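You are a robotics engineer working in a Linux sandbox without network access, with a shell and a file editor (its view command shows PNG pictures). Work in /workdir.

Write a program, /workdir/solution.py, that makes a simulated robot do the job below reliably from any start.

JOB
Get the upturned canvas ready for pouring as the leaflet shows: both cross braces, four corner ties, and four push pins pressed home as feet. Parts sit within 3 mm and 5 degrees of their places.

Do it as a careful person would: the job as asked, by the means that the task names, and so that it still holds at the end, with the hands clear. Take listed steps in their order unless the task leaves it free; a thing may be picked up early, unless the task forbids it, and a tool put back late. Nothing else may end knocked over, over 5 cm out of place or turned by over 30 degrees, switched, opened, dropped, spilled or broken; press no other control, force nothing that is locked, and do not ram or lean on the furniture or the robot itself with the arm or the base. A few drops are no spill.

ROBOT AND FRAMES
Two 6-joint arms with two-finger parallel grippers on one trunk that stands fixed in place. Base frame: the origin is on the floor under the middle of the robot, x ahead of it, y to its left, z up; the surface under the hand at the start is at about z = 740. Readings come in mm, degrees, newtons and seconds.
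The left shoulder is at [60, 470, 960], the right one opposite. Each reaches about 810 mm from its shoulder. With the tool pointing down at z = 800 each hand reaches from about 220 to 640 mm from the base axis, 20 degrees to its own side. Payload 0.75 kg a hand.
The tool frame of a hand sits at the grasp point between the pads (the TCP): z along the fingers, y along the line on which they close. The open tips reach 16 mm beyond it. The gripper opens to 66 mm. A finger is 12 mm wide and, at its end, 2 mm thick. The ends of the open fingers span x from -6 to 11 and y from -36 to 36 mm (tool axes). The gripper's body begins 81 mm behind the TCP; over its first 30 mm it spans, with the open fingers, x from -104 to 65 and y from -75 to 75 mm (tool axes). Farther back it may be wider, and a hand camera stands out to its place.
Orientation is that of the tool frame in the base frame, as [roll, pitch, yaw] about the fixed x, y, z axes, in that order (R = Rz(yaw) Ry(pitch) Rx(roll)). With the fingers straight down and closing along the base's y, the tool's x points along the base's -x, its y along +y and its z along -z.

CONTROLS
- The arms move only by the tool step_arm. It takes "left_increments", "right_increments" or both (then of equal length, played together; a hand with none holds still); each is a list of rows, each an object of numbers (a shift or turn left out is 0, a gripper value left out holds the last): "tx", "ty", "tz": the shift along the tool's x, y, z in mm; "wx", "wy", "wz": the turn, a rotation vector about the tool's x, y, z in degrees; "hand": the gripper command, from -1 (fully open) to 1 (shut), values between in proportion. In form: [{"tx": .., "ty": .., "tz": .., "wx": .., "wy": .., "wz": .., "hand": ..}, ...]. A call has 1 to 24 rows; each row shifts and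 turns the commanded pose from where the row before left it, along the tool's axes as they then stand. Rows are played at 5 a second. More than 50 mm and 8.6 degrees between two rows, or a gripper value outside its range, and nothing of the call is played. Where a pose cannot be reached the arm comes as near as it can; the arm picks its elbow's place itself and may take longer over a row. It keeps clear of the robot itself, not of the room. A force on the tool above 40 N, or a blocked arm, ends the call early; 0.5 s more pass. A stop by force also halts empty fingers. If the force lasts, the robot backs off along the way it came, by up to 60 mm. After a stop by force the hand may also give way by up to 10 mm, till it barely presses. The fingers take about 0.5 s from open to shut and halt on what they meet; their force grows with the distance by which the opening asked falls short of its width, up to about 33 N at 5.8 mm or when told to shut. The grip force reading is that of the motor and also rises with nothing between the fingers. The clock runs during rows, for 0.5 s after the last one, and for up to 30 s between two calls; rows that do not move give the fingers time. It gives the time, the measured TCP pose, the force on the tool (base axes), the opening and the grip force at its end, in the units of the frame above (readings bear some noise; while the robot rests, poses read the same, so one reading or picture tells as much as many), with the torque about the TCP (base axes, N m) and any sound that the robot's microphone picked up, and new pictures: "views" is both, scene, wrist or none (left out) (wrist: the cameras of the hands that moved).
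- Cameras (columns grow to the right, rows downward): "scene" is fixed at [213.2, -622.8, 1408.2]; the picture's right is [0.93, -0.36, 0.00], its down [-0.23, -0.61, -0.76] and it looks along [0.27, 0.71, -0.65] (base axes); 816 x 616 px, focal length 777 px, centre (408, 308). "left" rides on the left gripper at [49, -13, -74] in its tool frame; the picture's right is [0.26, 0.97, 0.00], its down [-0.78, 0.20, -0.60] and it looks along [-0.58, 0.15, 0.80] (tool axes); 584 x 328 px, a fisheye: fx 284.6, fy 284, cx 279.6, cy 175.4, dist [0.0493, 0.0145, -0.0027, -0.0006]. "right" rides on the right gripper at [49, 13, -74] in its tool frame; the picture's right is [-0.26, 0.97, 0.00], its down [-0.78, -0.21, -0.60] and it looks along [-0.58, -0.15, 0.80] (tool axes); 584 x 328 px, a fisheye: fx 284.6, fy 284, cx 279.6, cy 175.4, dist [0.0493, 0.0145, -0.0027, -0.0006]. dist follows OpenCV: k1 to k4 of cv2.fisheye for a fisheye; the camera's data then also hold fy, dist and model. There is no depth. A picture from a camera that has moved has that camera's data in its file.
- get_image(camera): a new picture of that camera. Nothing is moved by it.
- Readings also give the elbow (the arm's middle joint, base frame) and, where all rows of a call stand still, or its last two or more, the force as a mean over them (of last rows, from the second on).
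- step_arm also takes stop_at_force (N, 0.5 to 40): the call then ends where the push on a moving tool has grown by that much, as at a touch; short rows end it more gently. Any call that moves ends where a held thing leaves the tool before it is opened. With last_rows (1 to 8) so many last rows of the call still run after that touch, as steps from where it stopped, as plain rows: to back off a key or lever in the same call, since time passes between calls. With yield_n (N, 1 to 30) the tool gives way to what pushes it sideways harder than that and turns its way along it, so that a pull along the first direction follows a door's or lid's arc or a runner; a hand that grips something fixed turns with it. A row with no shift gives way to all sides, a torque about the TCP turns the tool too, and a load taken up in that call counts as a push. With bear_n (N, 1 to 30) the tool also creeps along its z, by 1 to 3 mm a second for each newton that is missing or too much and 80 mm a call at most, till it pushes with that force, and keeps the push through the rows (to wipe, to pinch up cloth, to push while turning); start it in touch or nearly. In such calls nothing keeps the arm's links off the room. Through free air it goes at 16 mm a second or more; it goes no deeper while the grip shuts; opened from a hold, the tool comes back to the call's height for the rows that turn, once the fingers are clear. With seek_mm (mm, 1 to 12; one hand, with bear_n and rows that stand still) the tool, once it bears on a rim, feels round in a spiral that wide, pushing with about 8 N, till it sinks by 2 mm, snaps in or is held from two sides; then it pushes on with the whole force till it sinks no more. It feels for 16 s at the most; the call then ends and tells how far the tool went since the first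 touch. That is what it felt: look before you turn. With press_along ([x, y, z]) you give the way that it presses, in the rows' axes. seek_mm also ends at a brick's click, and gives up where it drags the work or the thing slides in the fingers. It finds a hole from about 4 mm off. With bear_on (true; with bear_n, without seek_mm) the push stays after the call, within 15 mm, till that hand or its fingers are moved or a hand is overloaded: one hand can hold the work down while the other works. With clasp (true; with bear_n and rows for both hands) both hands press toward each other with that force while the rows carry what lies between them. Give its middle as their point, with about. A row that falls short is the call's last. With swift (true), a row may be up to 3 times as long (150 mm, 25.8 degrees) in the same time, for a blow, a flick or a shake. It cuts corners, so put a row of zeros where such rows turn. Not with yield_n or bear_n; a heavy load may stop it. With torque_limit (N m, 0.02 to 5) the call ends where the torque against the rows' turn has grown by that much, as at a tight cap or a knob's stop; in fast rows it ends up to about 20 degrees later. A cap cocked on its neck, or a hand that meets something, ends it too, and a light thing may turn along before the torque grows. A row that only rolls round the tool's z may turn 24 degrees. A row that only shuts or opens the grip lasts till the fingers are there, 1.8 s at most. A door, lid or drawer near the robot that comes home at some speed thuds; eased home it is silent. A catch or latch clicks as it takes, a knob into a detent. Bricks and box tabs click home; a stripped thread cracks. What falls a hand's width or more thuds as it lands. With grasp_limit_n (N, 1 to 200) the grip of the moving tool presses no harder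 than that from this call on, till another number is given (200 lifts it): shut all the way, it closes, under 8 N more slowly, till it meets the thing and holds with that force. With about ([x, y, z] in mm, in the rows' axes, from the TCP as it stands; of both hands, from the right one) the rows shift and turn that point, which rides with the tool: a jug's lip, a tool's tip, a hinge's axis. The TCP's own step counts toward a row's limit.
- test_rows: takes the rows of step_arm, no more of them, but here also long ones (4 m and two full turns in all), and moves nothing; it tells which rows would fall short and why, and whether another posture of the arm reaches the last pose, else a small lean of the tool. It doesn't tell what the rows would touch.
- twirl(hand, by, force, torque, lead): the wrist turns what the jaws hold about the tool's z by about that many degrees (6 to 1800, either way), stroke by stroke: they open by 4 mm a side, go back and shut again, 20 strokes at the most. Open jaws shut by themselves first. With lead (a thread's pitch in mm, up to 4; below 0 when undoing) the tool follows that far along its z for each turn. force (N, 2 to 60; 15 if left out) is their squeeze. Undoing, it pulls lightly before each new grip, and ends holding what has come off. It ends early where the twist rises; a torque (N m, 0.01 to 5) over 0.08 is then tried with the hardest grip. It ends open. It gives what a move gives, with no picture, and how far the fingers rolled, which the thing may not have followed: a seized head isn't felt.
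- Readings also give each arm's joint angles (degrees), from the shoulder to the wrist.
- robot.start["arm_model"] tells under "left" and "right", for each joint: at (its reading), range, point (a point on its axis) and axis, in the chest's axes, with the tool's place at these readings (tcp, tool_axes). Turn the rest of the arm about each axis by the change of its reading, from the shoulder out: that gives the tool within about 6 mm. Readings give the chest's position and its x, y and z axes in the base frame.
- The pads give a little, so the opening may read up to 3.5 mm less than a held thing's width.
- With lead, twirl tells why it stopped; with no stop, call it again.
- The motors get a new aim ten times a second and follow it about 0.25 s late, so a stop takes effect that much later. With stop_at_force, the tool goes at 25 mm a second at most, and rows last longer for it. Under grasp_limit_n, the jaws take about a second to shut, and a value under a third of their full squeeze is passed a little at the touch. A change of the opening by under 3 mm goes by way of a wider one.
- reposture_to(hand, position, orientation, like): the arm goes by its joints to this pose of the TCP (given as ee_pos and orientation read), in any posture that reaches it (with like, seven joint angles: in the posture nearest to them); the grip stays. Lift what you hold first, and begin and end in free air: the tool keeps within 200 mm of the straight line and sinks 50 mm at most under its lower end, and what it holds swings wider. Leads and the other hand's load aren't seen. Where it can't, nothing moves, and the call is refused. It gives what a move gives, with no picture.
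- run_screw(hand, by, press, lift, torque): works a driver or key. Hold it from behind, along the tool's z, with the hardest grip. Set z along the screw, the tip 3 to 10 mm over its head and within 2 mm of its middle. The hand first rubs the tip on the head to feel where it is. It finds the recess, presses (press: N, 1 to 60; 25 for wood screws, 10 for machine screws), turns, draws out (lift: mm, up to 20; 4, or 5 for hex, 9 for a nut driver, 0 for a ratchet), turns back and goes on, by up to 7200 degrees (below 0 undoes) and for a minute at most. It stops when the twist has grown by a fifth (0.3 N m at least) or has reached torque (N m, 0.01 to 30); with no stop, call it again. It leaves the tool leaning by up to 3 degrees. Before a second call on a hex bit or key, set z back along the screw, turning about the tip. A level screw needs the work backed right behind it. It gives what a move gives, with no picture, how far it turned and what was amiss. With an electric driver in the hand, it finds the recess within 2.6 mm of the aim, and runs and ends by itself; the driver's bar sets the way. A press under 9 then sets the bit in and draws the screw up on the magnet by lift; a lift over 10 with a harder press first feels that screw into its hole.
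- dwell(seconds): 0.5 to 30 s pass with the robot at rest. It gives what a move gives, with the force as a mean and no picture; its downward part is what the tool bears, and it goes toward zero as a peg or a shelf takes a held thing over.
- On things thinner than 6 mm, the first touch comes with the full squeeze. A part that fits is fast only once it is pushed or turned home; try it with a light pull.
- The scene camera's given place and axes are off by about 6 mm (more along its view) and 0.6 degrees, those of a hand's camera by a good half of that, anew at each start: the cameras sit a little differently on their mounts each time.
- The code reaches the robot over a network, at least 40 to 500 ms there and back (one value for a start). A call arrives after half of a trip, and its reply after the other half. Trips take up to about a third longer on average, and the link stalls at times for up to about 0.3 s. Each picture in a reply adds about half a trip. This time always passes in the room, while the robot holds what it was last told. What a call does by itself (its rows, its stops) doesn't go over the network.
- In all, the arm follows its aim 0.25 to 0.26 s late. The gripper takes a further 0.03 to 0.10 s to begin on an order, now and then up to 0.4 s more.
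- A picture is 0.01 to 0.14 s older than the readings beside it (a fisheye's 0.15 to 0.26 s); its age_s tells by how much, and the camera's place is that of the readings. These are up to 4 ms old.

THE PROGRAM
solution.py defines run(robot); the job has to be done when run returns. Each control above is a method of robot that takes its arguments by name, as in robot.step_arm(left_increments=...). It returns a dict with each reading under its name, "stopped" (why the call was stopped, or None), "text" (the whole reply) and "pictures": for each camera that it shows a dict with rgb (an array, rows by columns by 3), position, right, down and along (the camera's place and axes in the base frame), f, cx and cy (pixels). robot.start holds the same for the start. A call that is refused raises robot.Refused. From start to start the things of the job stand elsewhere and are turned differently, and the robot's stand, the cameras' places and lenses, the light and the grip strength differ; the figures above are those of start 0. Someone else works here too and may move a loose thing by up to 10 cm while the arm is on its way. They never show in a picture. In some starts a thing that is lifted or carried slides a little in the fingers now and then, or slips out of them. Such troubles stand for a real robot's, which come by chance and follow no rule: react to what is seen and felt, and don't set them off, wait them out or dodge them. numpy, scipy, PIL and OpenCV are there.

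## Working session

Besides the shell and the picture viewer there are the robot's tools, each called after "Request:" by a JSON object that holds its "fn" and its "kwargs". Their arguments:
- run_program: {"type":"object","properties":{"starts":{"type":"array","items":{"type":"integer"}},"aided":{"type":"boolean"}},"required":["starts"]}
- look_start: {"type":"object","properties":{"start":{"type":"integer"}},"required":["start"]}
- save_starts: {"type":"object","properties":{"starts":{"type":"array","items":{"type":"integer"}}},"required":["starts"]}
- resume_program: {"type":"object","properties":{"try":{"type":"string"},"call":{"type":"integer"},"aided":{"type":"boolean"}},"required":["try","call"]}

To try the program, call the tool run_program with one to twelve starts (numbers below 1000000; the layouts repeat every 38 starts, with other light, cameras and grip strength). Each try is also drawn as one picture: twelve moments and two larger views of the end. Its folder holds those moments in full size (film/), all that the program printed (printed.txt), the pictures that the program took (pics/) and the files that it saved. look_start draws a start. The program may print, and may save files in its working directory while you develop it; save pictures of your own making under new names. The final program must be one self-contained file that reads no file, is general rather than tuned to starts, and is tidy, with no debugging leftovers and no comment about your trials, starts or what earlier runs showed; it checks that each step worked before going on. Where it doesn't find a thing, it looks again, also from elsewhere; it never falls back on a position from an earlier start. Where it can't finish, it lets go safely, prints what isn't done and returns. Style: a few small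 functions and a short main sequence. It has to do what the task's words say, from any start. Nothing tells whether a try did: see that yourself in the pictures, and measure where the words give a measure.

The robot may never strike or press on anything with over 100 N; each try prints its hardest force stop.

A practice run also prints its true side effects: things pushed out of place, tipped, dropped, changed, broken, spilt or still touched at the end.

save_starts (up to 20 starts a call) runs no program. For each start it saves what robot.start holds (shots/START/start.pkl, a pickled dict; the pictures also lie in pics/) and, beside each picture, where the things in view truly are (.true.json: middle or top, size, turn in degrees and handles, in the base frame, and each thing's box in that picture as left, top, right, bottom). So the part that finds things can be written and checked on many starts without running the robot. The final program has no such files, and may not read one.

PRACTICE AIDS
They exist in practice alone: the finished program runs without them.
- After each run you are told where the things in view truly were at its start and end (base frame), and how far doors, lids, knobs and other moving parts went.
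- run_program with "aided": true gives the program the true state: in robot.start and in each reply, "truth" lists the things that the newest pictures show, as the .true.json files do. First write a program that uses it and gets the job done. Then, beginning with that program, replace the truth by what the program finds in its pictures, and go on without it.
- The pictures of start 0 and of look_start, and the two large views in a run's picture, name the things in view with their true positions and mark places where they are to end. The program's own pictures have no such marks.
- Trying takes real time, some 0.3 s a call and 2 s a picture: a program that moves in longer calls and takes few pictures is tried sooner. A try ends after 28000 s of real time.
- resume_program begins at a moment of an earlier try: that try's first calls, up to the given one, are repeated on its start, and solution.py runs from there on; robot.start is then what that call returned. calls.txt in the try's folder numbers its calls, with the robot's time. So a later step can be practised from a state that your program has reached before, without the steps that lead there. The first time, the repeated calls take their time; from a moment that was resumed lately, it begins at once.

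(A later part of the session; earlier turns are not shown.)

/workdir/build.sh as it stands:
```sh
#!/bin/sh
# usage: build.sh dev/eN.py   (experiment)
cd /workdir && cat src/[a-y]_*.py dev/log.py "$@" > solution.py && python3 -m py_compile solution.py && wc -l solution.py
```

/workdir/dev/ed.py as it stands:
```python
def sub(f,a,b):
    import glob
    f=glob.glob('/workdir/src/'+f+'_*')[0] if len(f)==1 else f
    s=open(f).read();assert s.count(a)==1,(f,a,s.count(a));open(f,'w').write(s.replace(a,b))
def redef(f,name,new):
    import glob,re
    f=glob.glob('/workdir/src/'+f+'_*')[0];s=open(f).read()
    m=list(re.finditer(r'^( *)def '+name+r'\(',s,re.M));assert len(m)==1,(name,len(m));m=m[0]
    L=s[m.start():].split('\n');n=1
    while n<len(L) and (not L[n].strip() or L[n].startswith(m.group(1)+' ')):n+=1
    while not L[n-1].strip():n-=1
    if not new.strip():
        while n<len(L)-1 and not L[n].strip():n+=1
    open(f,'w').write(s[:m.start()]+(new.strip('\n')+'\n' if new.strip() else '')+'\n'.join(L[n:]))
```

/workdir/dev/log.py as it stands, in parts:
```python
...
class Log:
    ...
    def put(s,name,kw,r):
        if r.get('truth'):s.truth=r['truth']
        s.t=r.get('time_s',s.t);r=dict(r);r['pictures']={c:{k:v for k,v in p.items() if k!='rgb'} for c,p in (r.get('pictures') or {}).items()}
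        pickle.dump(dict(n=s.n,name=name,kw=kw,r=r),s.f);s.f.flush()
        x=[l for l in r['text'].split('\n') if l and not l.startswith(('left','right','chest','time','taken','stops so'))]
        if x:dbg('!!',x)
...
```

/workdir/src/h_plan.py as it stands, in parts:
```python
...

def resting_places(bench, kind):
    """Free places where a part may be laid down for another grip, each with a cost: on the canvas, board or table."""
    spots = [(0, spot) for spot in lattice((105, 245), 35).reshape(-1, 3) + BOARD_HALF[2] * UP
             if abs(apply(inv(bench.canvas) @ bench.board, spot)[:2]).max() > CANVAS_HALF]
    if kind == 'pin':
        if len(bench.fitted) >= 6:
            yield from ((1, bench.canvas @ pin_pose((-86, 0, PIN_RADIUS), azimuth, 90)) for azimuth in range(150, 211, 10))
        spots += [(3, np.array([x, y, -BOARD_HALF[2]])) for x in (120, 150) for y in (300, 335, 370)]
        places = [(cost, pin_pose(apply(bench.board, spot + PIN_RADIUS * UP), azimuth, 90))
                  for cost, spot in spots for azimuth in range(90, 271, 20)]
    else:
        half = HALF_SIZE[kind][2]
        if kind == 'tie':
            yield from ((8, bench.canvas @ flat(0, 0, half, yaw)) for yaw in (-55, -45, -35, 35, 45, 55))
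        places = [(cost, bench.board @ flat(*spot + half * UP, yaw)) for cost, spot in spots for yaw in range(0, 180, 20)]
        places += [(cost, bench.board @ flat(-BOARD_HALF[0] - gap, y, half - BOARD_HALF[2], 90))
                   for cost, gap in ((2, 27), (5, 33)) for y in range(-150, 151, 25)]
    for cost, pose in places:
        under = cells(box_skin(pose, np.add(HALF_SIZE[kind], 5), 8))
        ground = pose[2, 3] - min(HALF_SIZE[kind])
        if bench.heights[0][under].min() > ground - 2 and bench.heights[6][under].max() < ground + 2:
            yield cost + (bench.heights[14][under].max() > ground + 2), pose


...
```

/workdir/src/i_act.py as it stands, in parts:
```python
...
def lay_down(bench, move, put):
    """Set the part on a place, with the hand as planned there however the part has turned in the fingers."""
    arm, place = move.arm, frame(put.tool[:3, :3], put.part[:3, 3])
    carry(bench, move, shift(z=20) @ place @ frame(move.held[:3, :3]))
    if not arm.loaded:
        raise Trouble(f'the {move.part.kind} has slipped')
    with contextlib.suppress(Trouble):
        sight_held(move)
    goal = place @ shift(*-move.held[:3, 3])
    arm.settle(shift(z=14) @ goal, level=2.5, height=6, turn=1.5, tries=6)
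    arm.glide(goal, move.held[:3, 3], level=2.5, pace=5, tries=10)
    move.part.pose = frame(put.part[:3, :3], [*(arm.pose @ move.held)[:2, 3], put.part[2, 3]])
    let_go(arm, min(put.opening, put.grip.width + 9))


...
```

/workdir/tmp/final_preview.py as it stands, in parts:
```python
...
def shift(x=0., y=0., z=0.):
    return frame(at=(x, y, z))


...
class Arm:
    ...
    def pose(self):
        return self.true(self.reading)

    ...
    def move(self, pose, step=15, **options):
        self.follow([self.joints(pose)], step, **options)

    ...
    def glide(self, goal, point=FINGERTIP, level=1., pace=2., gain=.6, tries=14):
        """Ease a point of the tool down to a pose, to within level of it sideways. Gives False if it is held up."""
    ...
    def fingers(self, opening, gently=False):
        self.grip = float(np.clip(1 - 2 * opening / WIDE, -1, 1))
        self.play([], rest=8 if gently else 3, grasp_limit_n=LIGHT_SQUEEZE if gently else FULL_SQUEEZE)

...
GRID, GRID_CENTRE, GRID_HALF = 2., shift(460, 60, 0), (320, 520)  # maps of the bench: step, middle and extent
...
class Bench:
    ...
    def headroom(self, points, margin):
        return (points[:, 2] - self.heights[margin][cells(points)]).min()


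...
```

View /workdir/tmp/a.jpg

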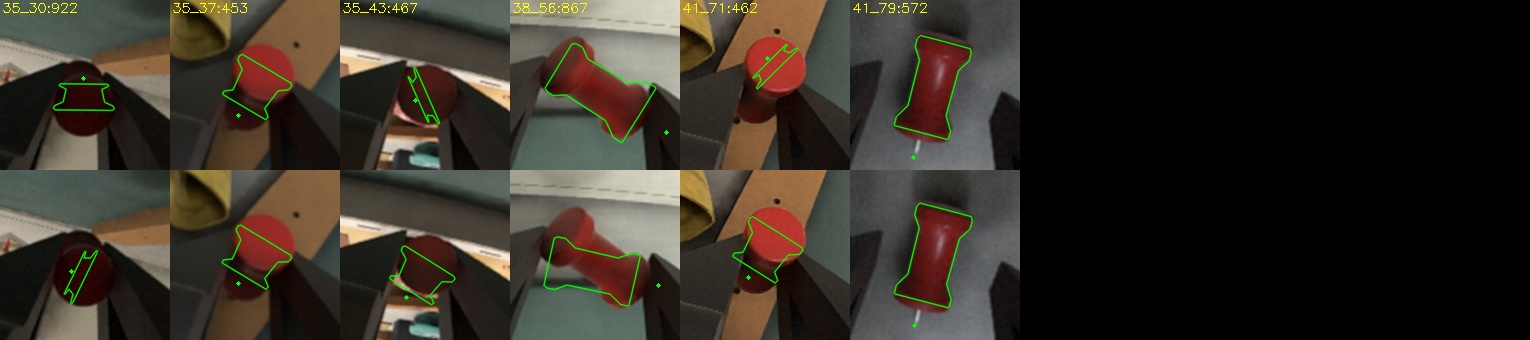

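```bash
cd /workdir; cat dev/t6.py; grep -n "TROUBLE" -B7 runs/042_start103/dbg.txt | head -12 | cut -c1-150; grep -n "TROUBLE" -B9 runs/042_start112/dbg.txt | head -11 | cut -c1-150;  grep "CHECK pin" runs/042_*/dbg.txt | awk -F'[][]' '{split($2,a," "); printf "%.1f/%.1f/%.1f ", sqrt(a[1]^2+a[2]^2), a[3], sqrt(a[4]^2+a[5]^2)}'; grep -c snap runs/042_*/dbg.txt | cut -d: -f2 | tr '\n' ' '
```

```text
from sv import *
import lib,time
b=rest('017_start22','cal',None)
b.failed_grips=[];b.unchecked=None
for a in b.arms:a.errors*=0
for s in map(int,sys.argv[1:]):
    T=tlay.things(s);g=lambda n:[t for t in T if n in t['name']];rs=np.random.RandomState(s)
    B=g('board')[0];C=g('canvas')[0];L=g('leaflet')
    b.board=flat(*B['centre'][:2],743,0);b.canvas=flat(*C['centre'][:2],764,(C['yaw']+45)%90-45)
    L=L[0]['centre'] if L else np.add(B['centre'],[258,0,0]);b.leaflet=frame(rot('y',-61),[L[0]-99,L[1],740])@shift(152)
    b.fitted=[];b.loose=[Part('lower brace' if t['tilt']<90 else 'upper brace',flat(*t['centre'],t['yaw'])) for t in g('brace')]+[Part('tie',flat(*t['centre'],t['yaw'])@shift(z=.5)) for t in g('tie')]
    b.loose+=[Part('pin',pin_pose(t['centre'],t['yaw']+rs.choice([-90,90]),t['tilt'])) for t in g('pin')]
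    for p in b.loose:
        if p.kind=='pin' and abs(p.pose[2,2])>.5:p.pose=p.pose@shift(z=4.5)
    o=f'{s}: ';t0=time.time()
    for slot in SLOTS:
        for k in range(3):
            try:m=plan(b,slot)
            except Trouble:o+=f'FAIL{[p.pose[:3,3].round().tolist() for p in b.loose if p.kind==slot.kind]} ';break
            o+=f"{m.arm.name[0]}{angle(m.take.tool[:3,2],-UP):.0f}/{angle(m.put.tool[:3,2],-UP):.0f}:{m.cost:.0f}"+(' ' if m.final else f"@{m.put.part[2,3]-700:.0f}>")
            if m.final:b.loose.remove(m.part);break
            m.part.pose=m.put.part
        b.fitted.append(slot)
    print(o,f'{time.time()-t0:.0f}s',flush=True)
100-117 259s PLAN upper brace left False 9.42 [496.95 142.3  750.89] [334.  -2. 745.] 8.23 8.0
101-117 259s cross left 772.0 [-36.73  50.74  60.53   7.62  63.88 137.76]
102-119 264s sight upper brace 208 0.97 [-0.42 -0.1  -1.14 -9.13 -0.42 -0.36]
103-121 266s sight upper brace 202 0.95 [ 0.18 -0.4   0.49 -8.35  0.15  0.01]
104-130 276s at [-0.46  0.88 -1.34 -0.07] [-4.2  2.8  5.2]
105-131 278s eased [-2.37  1.91 -7.61 -0.31] [-4.7  3.8  0.6]
106-132 280s shut 0.0 20.0
107:135 284s TROUBLE the fingers missed the upper brace
--
304-449 819s canvas 285 0.92 [-0.45  0.63  0.46 -0.08  0.13 -0.19]
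305-449 819s firm 12.5 54.36
306-449 819s lined [ 62.22  -4.96 -18.51  -0.27] [-1.17 -1.7 ]
236-321 574s sight pin 64 0.97 [ 0.32 -0.04  0.23 -0.29  0.18 -0.03]
237-326 580s at [ 1.01 -0.44 -0.06  0.09] [-5.3  0.2  1.2]
238-327 582s shut 11.6 18
239-327 582s draw [0. 0. 0. 0.] [-4.   3.4  3.6] 11.6
240-328 583s draw [-0.17 -0.51 -0.09  0.27] [-1.7  2.   1.2] 11.2
241-329 584s draw [-0.69 -0.86 -0.52  0.07] [-5.3  3.8 -1. ] 11.2
242-330 585s draw [-2.02 -1.58 -1.27 -0.21] [ 0.7  0.2 -5. ] 11.2
243-332 617s draw [ -1.65   5.12 -10.87  -0.27] [-0.2  0.1 -0.1] 0.0
244-333 618s !! ['stopped in row 1 (left hand): the held thing left the tool; the commanded pose is now the measured one']
245:333 618s TROUBLE stopped in row 1 (left hand): the held thing left the tool; the commanded pose is now the measured one
--
0.5/0.4/1.5 0.2/-0.0/0.4 0.8/0.6/2.6 0.4/0.4/1.0 1.6/5.1/4.5 0.4/0.6/0.6 0.7/0.1/2.2 0.3/0.2/0.6 0.2/0.3/0.5 0.2/-0.1/0.7 0.4/0.2/0.9 0.0/0.3/0.2 0.1/0.3/0.3 0.1/0.1/0.5 0.1/0.3/0.3 0.0/0.5/0.0 0.1/0.3/0.2 0.3/0.3/0.6 0.3/0.2/0.2 0.5/0.4/1.6 0.9/0.6/2.7 1.6/2.5/8.4 2.8/-0.3/1.0 0.4/-0.2/1.1 0.1/0.0/0.5 0.4/0.4/1.2 0.3/0.1/0.6 0.4/0.5/1.1 0.4/0.5/1.4 0.0/0.2/0.1 0.1/0.0/0.7 0.1/-0.0/0.2 0.3/0.4/0.9 0.3/0.3/0.6 0.0/0.1/0.1 0.3/0.3/0.6 0.2/0.3/0.7 0.2/0.3/0.5 0.9/0.3/2.4 0.1/0.1/0.4 0.2/0.3/0.6 0.4/0.5/1.4 1.6/3.8/4.0 1.2/0.7/3.3 0.1/0.3/0.3 0.7/0.5/1.7 0.1/0.4/0.1 0.2/0.2/0.4 0.2/0.0/0.4 0.5/0.3/1.3 0.3/0.1/0.8 4 4 4 4 4 3 4 4 4 4 4 4 
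```

```bash
cd /workdir/dev; sed -i 's/b.failed_grips=\[\]/b.failed_holds=[]/' t6.py; export OMP_NUM_THREADS=1; (python3 t6.py 26 27 28 29 > ../tmp/p0.txt & python3 t6.py 30 31 32 36 > ../tmp/p1.txt; wait); cat ../tmp/p0.txt ../tmp/p1.txt | cut -d' ' -f1,8-; python3 - <<'P'
from ed import *
sub('i','''    """Set the part on a place, with the hand as planned there however the part has turned in the fingers."""
''','''    """Set the part on a place, with the hand as planned there however the part has turned in the fingers.

    A pin that hangs by its ends is pushed level against the ground, as the least fall would set it rolling.
    """
''')
sub('i',"    arm.glide(goal, move.held[:3, 3], level=2.5, pace=5, tries=10)\n","    arm.glide(shift(z=-4 * put.grip.gentle) @ goal, move.held[:3, 3], level=2.5, pace=5, tries=10)\n")
sub('h','''def resting_places(bench, kind):''','''def may_roll_off(bench, pose):
    """Whether nothing would stop a pin in this pose from rolling toward the table's edge."""
    track = pose[:3, 3] - np.outer(np.arange(0, 200, GRID), pose[:3, 1] * np.sign(pose[0, 1]))
    return bench.headroom(track, 0) > 3


def resting_places(bench, kind):''')
sub('h','''                  for cost, spot in spots for azimuth in range(90, 271, 20)]
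''','''                  for cost, spot in spots for azimuth in range(90, 271, 20)]
        places = [(cost + 1.5 * may_roll_off(bench, pose), pose) for cost, pose in places]
''')
P
sed -i 's/@{m.put.part\[2,3\]-700:.0f}>/@{m.put.part[2,3]-700:.0f}{"!" if slot.kind=="pin" and may_roll_off(b,m.put.part) else ""}>/' t6.py
echo; (python3 t6.py 26 27 28 29 > ../tmp/p0.txt & python3 t6.py 30 31 32 36 > ../tmp/p1.txt; wait); cat ../tmp/p0.txt ../tmp/p1.txt | cut -d' ' -f1,8-
```

```text
26: l50/50:2 r41/50:7 l41/50:7 l1/0:7@54>l40/50:1  20s
27: l41/50:3 l14/15:8@54>r40/50:1 l43/50:7 l26/25:12@54>r40/50:1  40s
28: l41/50:2 r1/0:6@54>r40/50:0 l15/50:5 l13/12:11@54>l45/45:3  31s
29: l30/20:16@54>l40/50:2 l1/0:6@54>r40/50:0 l41/50:3 l1/0:8@54>r40/50:1  35s
30: l26/15:8@54>l40/50:2 l1/0:6@54>r40/50:0 l41/50:1 l31/30:14@54>r40/50:0  34s
31: l30/0:20@54>l50/50:2 l0/0:9@72>r40/50:1 l30/20:15@54>l40/50:1 l1/0:19@72>r40/50:1  57s
32: l50/50:2 l41/40:10@72>r40/50:1 l22/50:8 l30/20:16@72>r40/50:1  47s
36: l50/50:2 l1/0:6@54>r40/50:0 r14/15:9@54>r45/45:3 l15/0:14@54>r40/50:0  34s

26: l50/50:2 r41/50:7 l41/50:7 l1/0:7@54>l40/50:1  15s
27: l41/50:3 l14/15:9@54>r40/50:1 l43/50:7 l26/25:13@54!>r40/50:1  30s
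28: l41/50:2 r1/0:7@54>r40/50:0 l15/50:5 l13/12:11@72>r40/50:1  25s
29: l30/20:16@54!>l40/50:2 l1/0:6@54>r40/50:0 l41/50:3 l1/0:8@54>r40/50:2  37s
30: l26/15:8@54>l40/50:2 l1/0:8@54!>r40/50:0 l41/50:1 l31/30:15@54!>r40/50:0  28s
31: l30/20:20@54!>l50/50:2 l0/0:9@72>r40/50:1 l30/20:15@54!>l40/50:1 l1/0:19@72>r40/50:1  49s
32: l50/50:2 l41/40:10@72>r40/50:1 l22/50:8 l30/20:16@72!>r40/50:1  56s
36: l50/50:2 r14/15:7@54>r40/50:0 l41/50:1 l43/50:15  28s
```

```bash
cd /workdir/dev; python3 - <<'P'
from ed import *
sub('h','''def may_roll_off(bench, pose):
    """Whether nothing would stop a pin in this pose from rolling toward the table's edge."""''','''def fenced(bench, pose):
    """Whether something would stop a pin in this pose from rolling to the table's edge."""''')
sub('h',"return bench.headroom(track, 0) > 3","return bench.headroom(track, 0) < 3")
sub('h',"cost + 1.5 * may_roll_off(bench, pose)","cost - 1.5 * fenced(bench, pose)")
P
sed -i 's/may_roll_off(/not fenced(/' t6.py; export OMP_NUM_THREADS=1; (python3 t6.py 25 29 > ../tmp/p0.txt & python3 t6.py 30 36 > ../tmp/p1.txt; wait); cat ../tmp/p0.txt ../tmp/p1.txt | cut -d' ' -f1,8-
cd ..; ./build.sh; cp -r src old/src_047
```

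```text
25: l39/0:44@54>l41/50:2 l0/0:8@54!>r40/50:2 l41/50:0 r43/50:10  36s
29: l30/20:14@54!>l40/50:2 l1/0:5@54>r40/50:0 l41/50:3 l1/0:7@54>r40/50:2  30s
30: l26/15:7@54>l40/50:2 l1/0:6@54!>r40/50:0 l41/50:1 l31/30:14@54!>r40/50:0  28s
36: l50/50:2 r14/15:5@54>r40/50:0 l41/50:1 l15/0:14@54!>r40/50:0  20s
1795 solution.py
```

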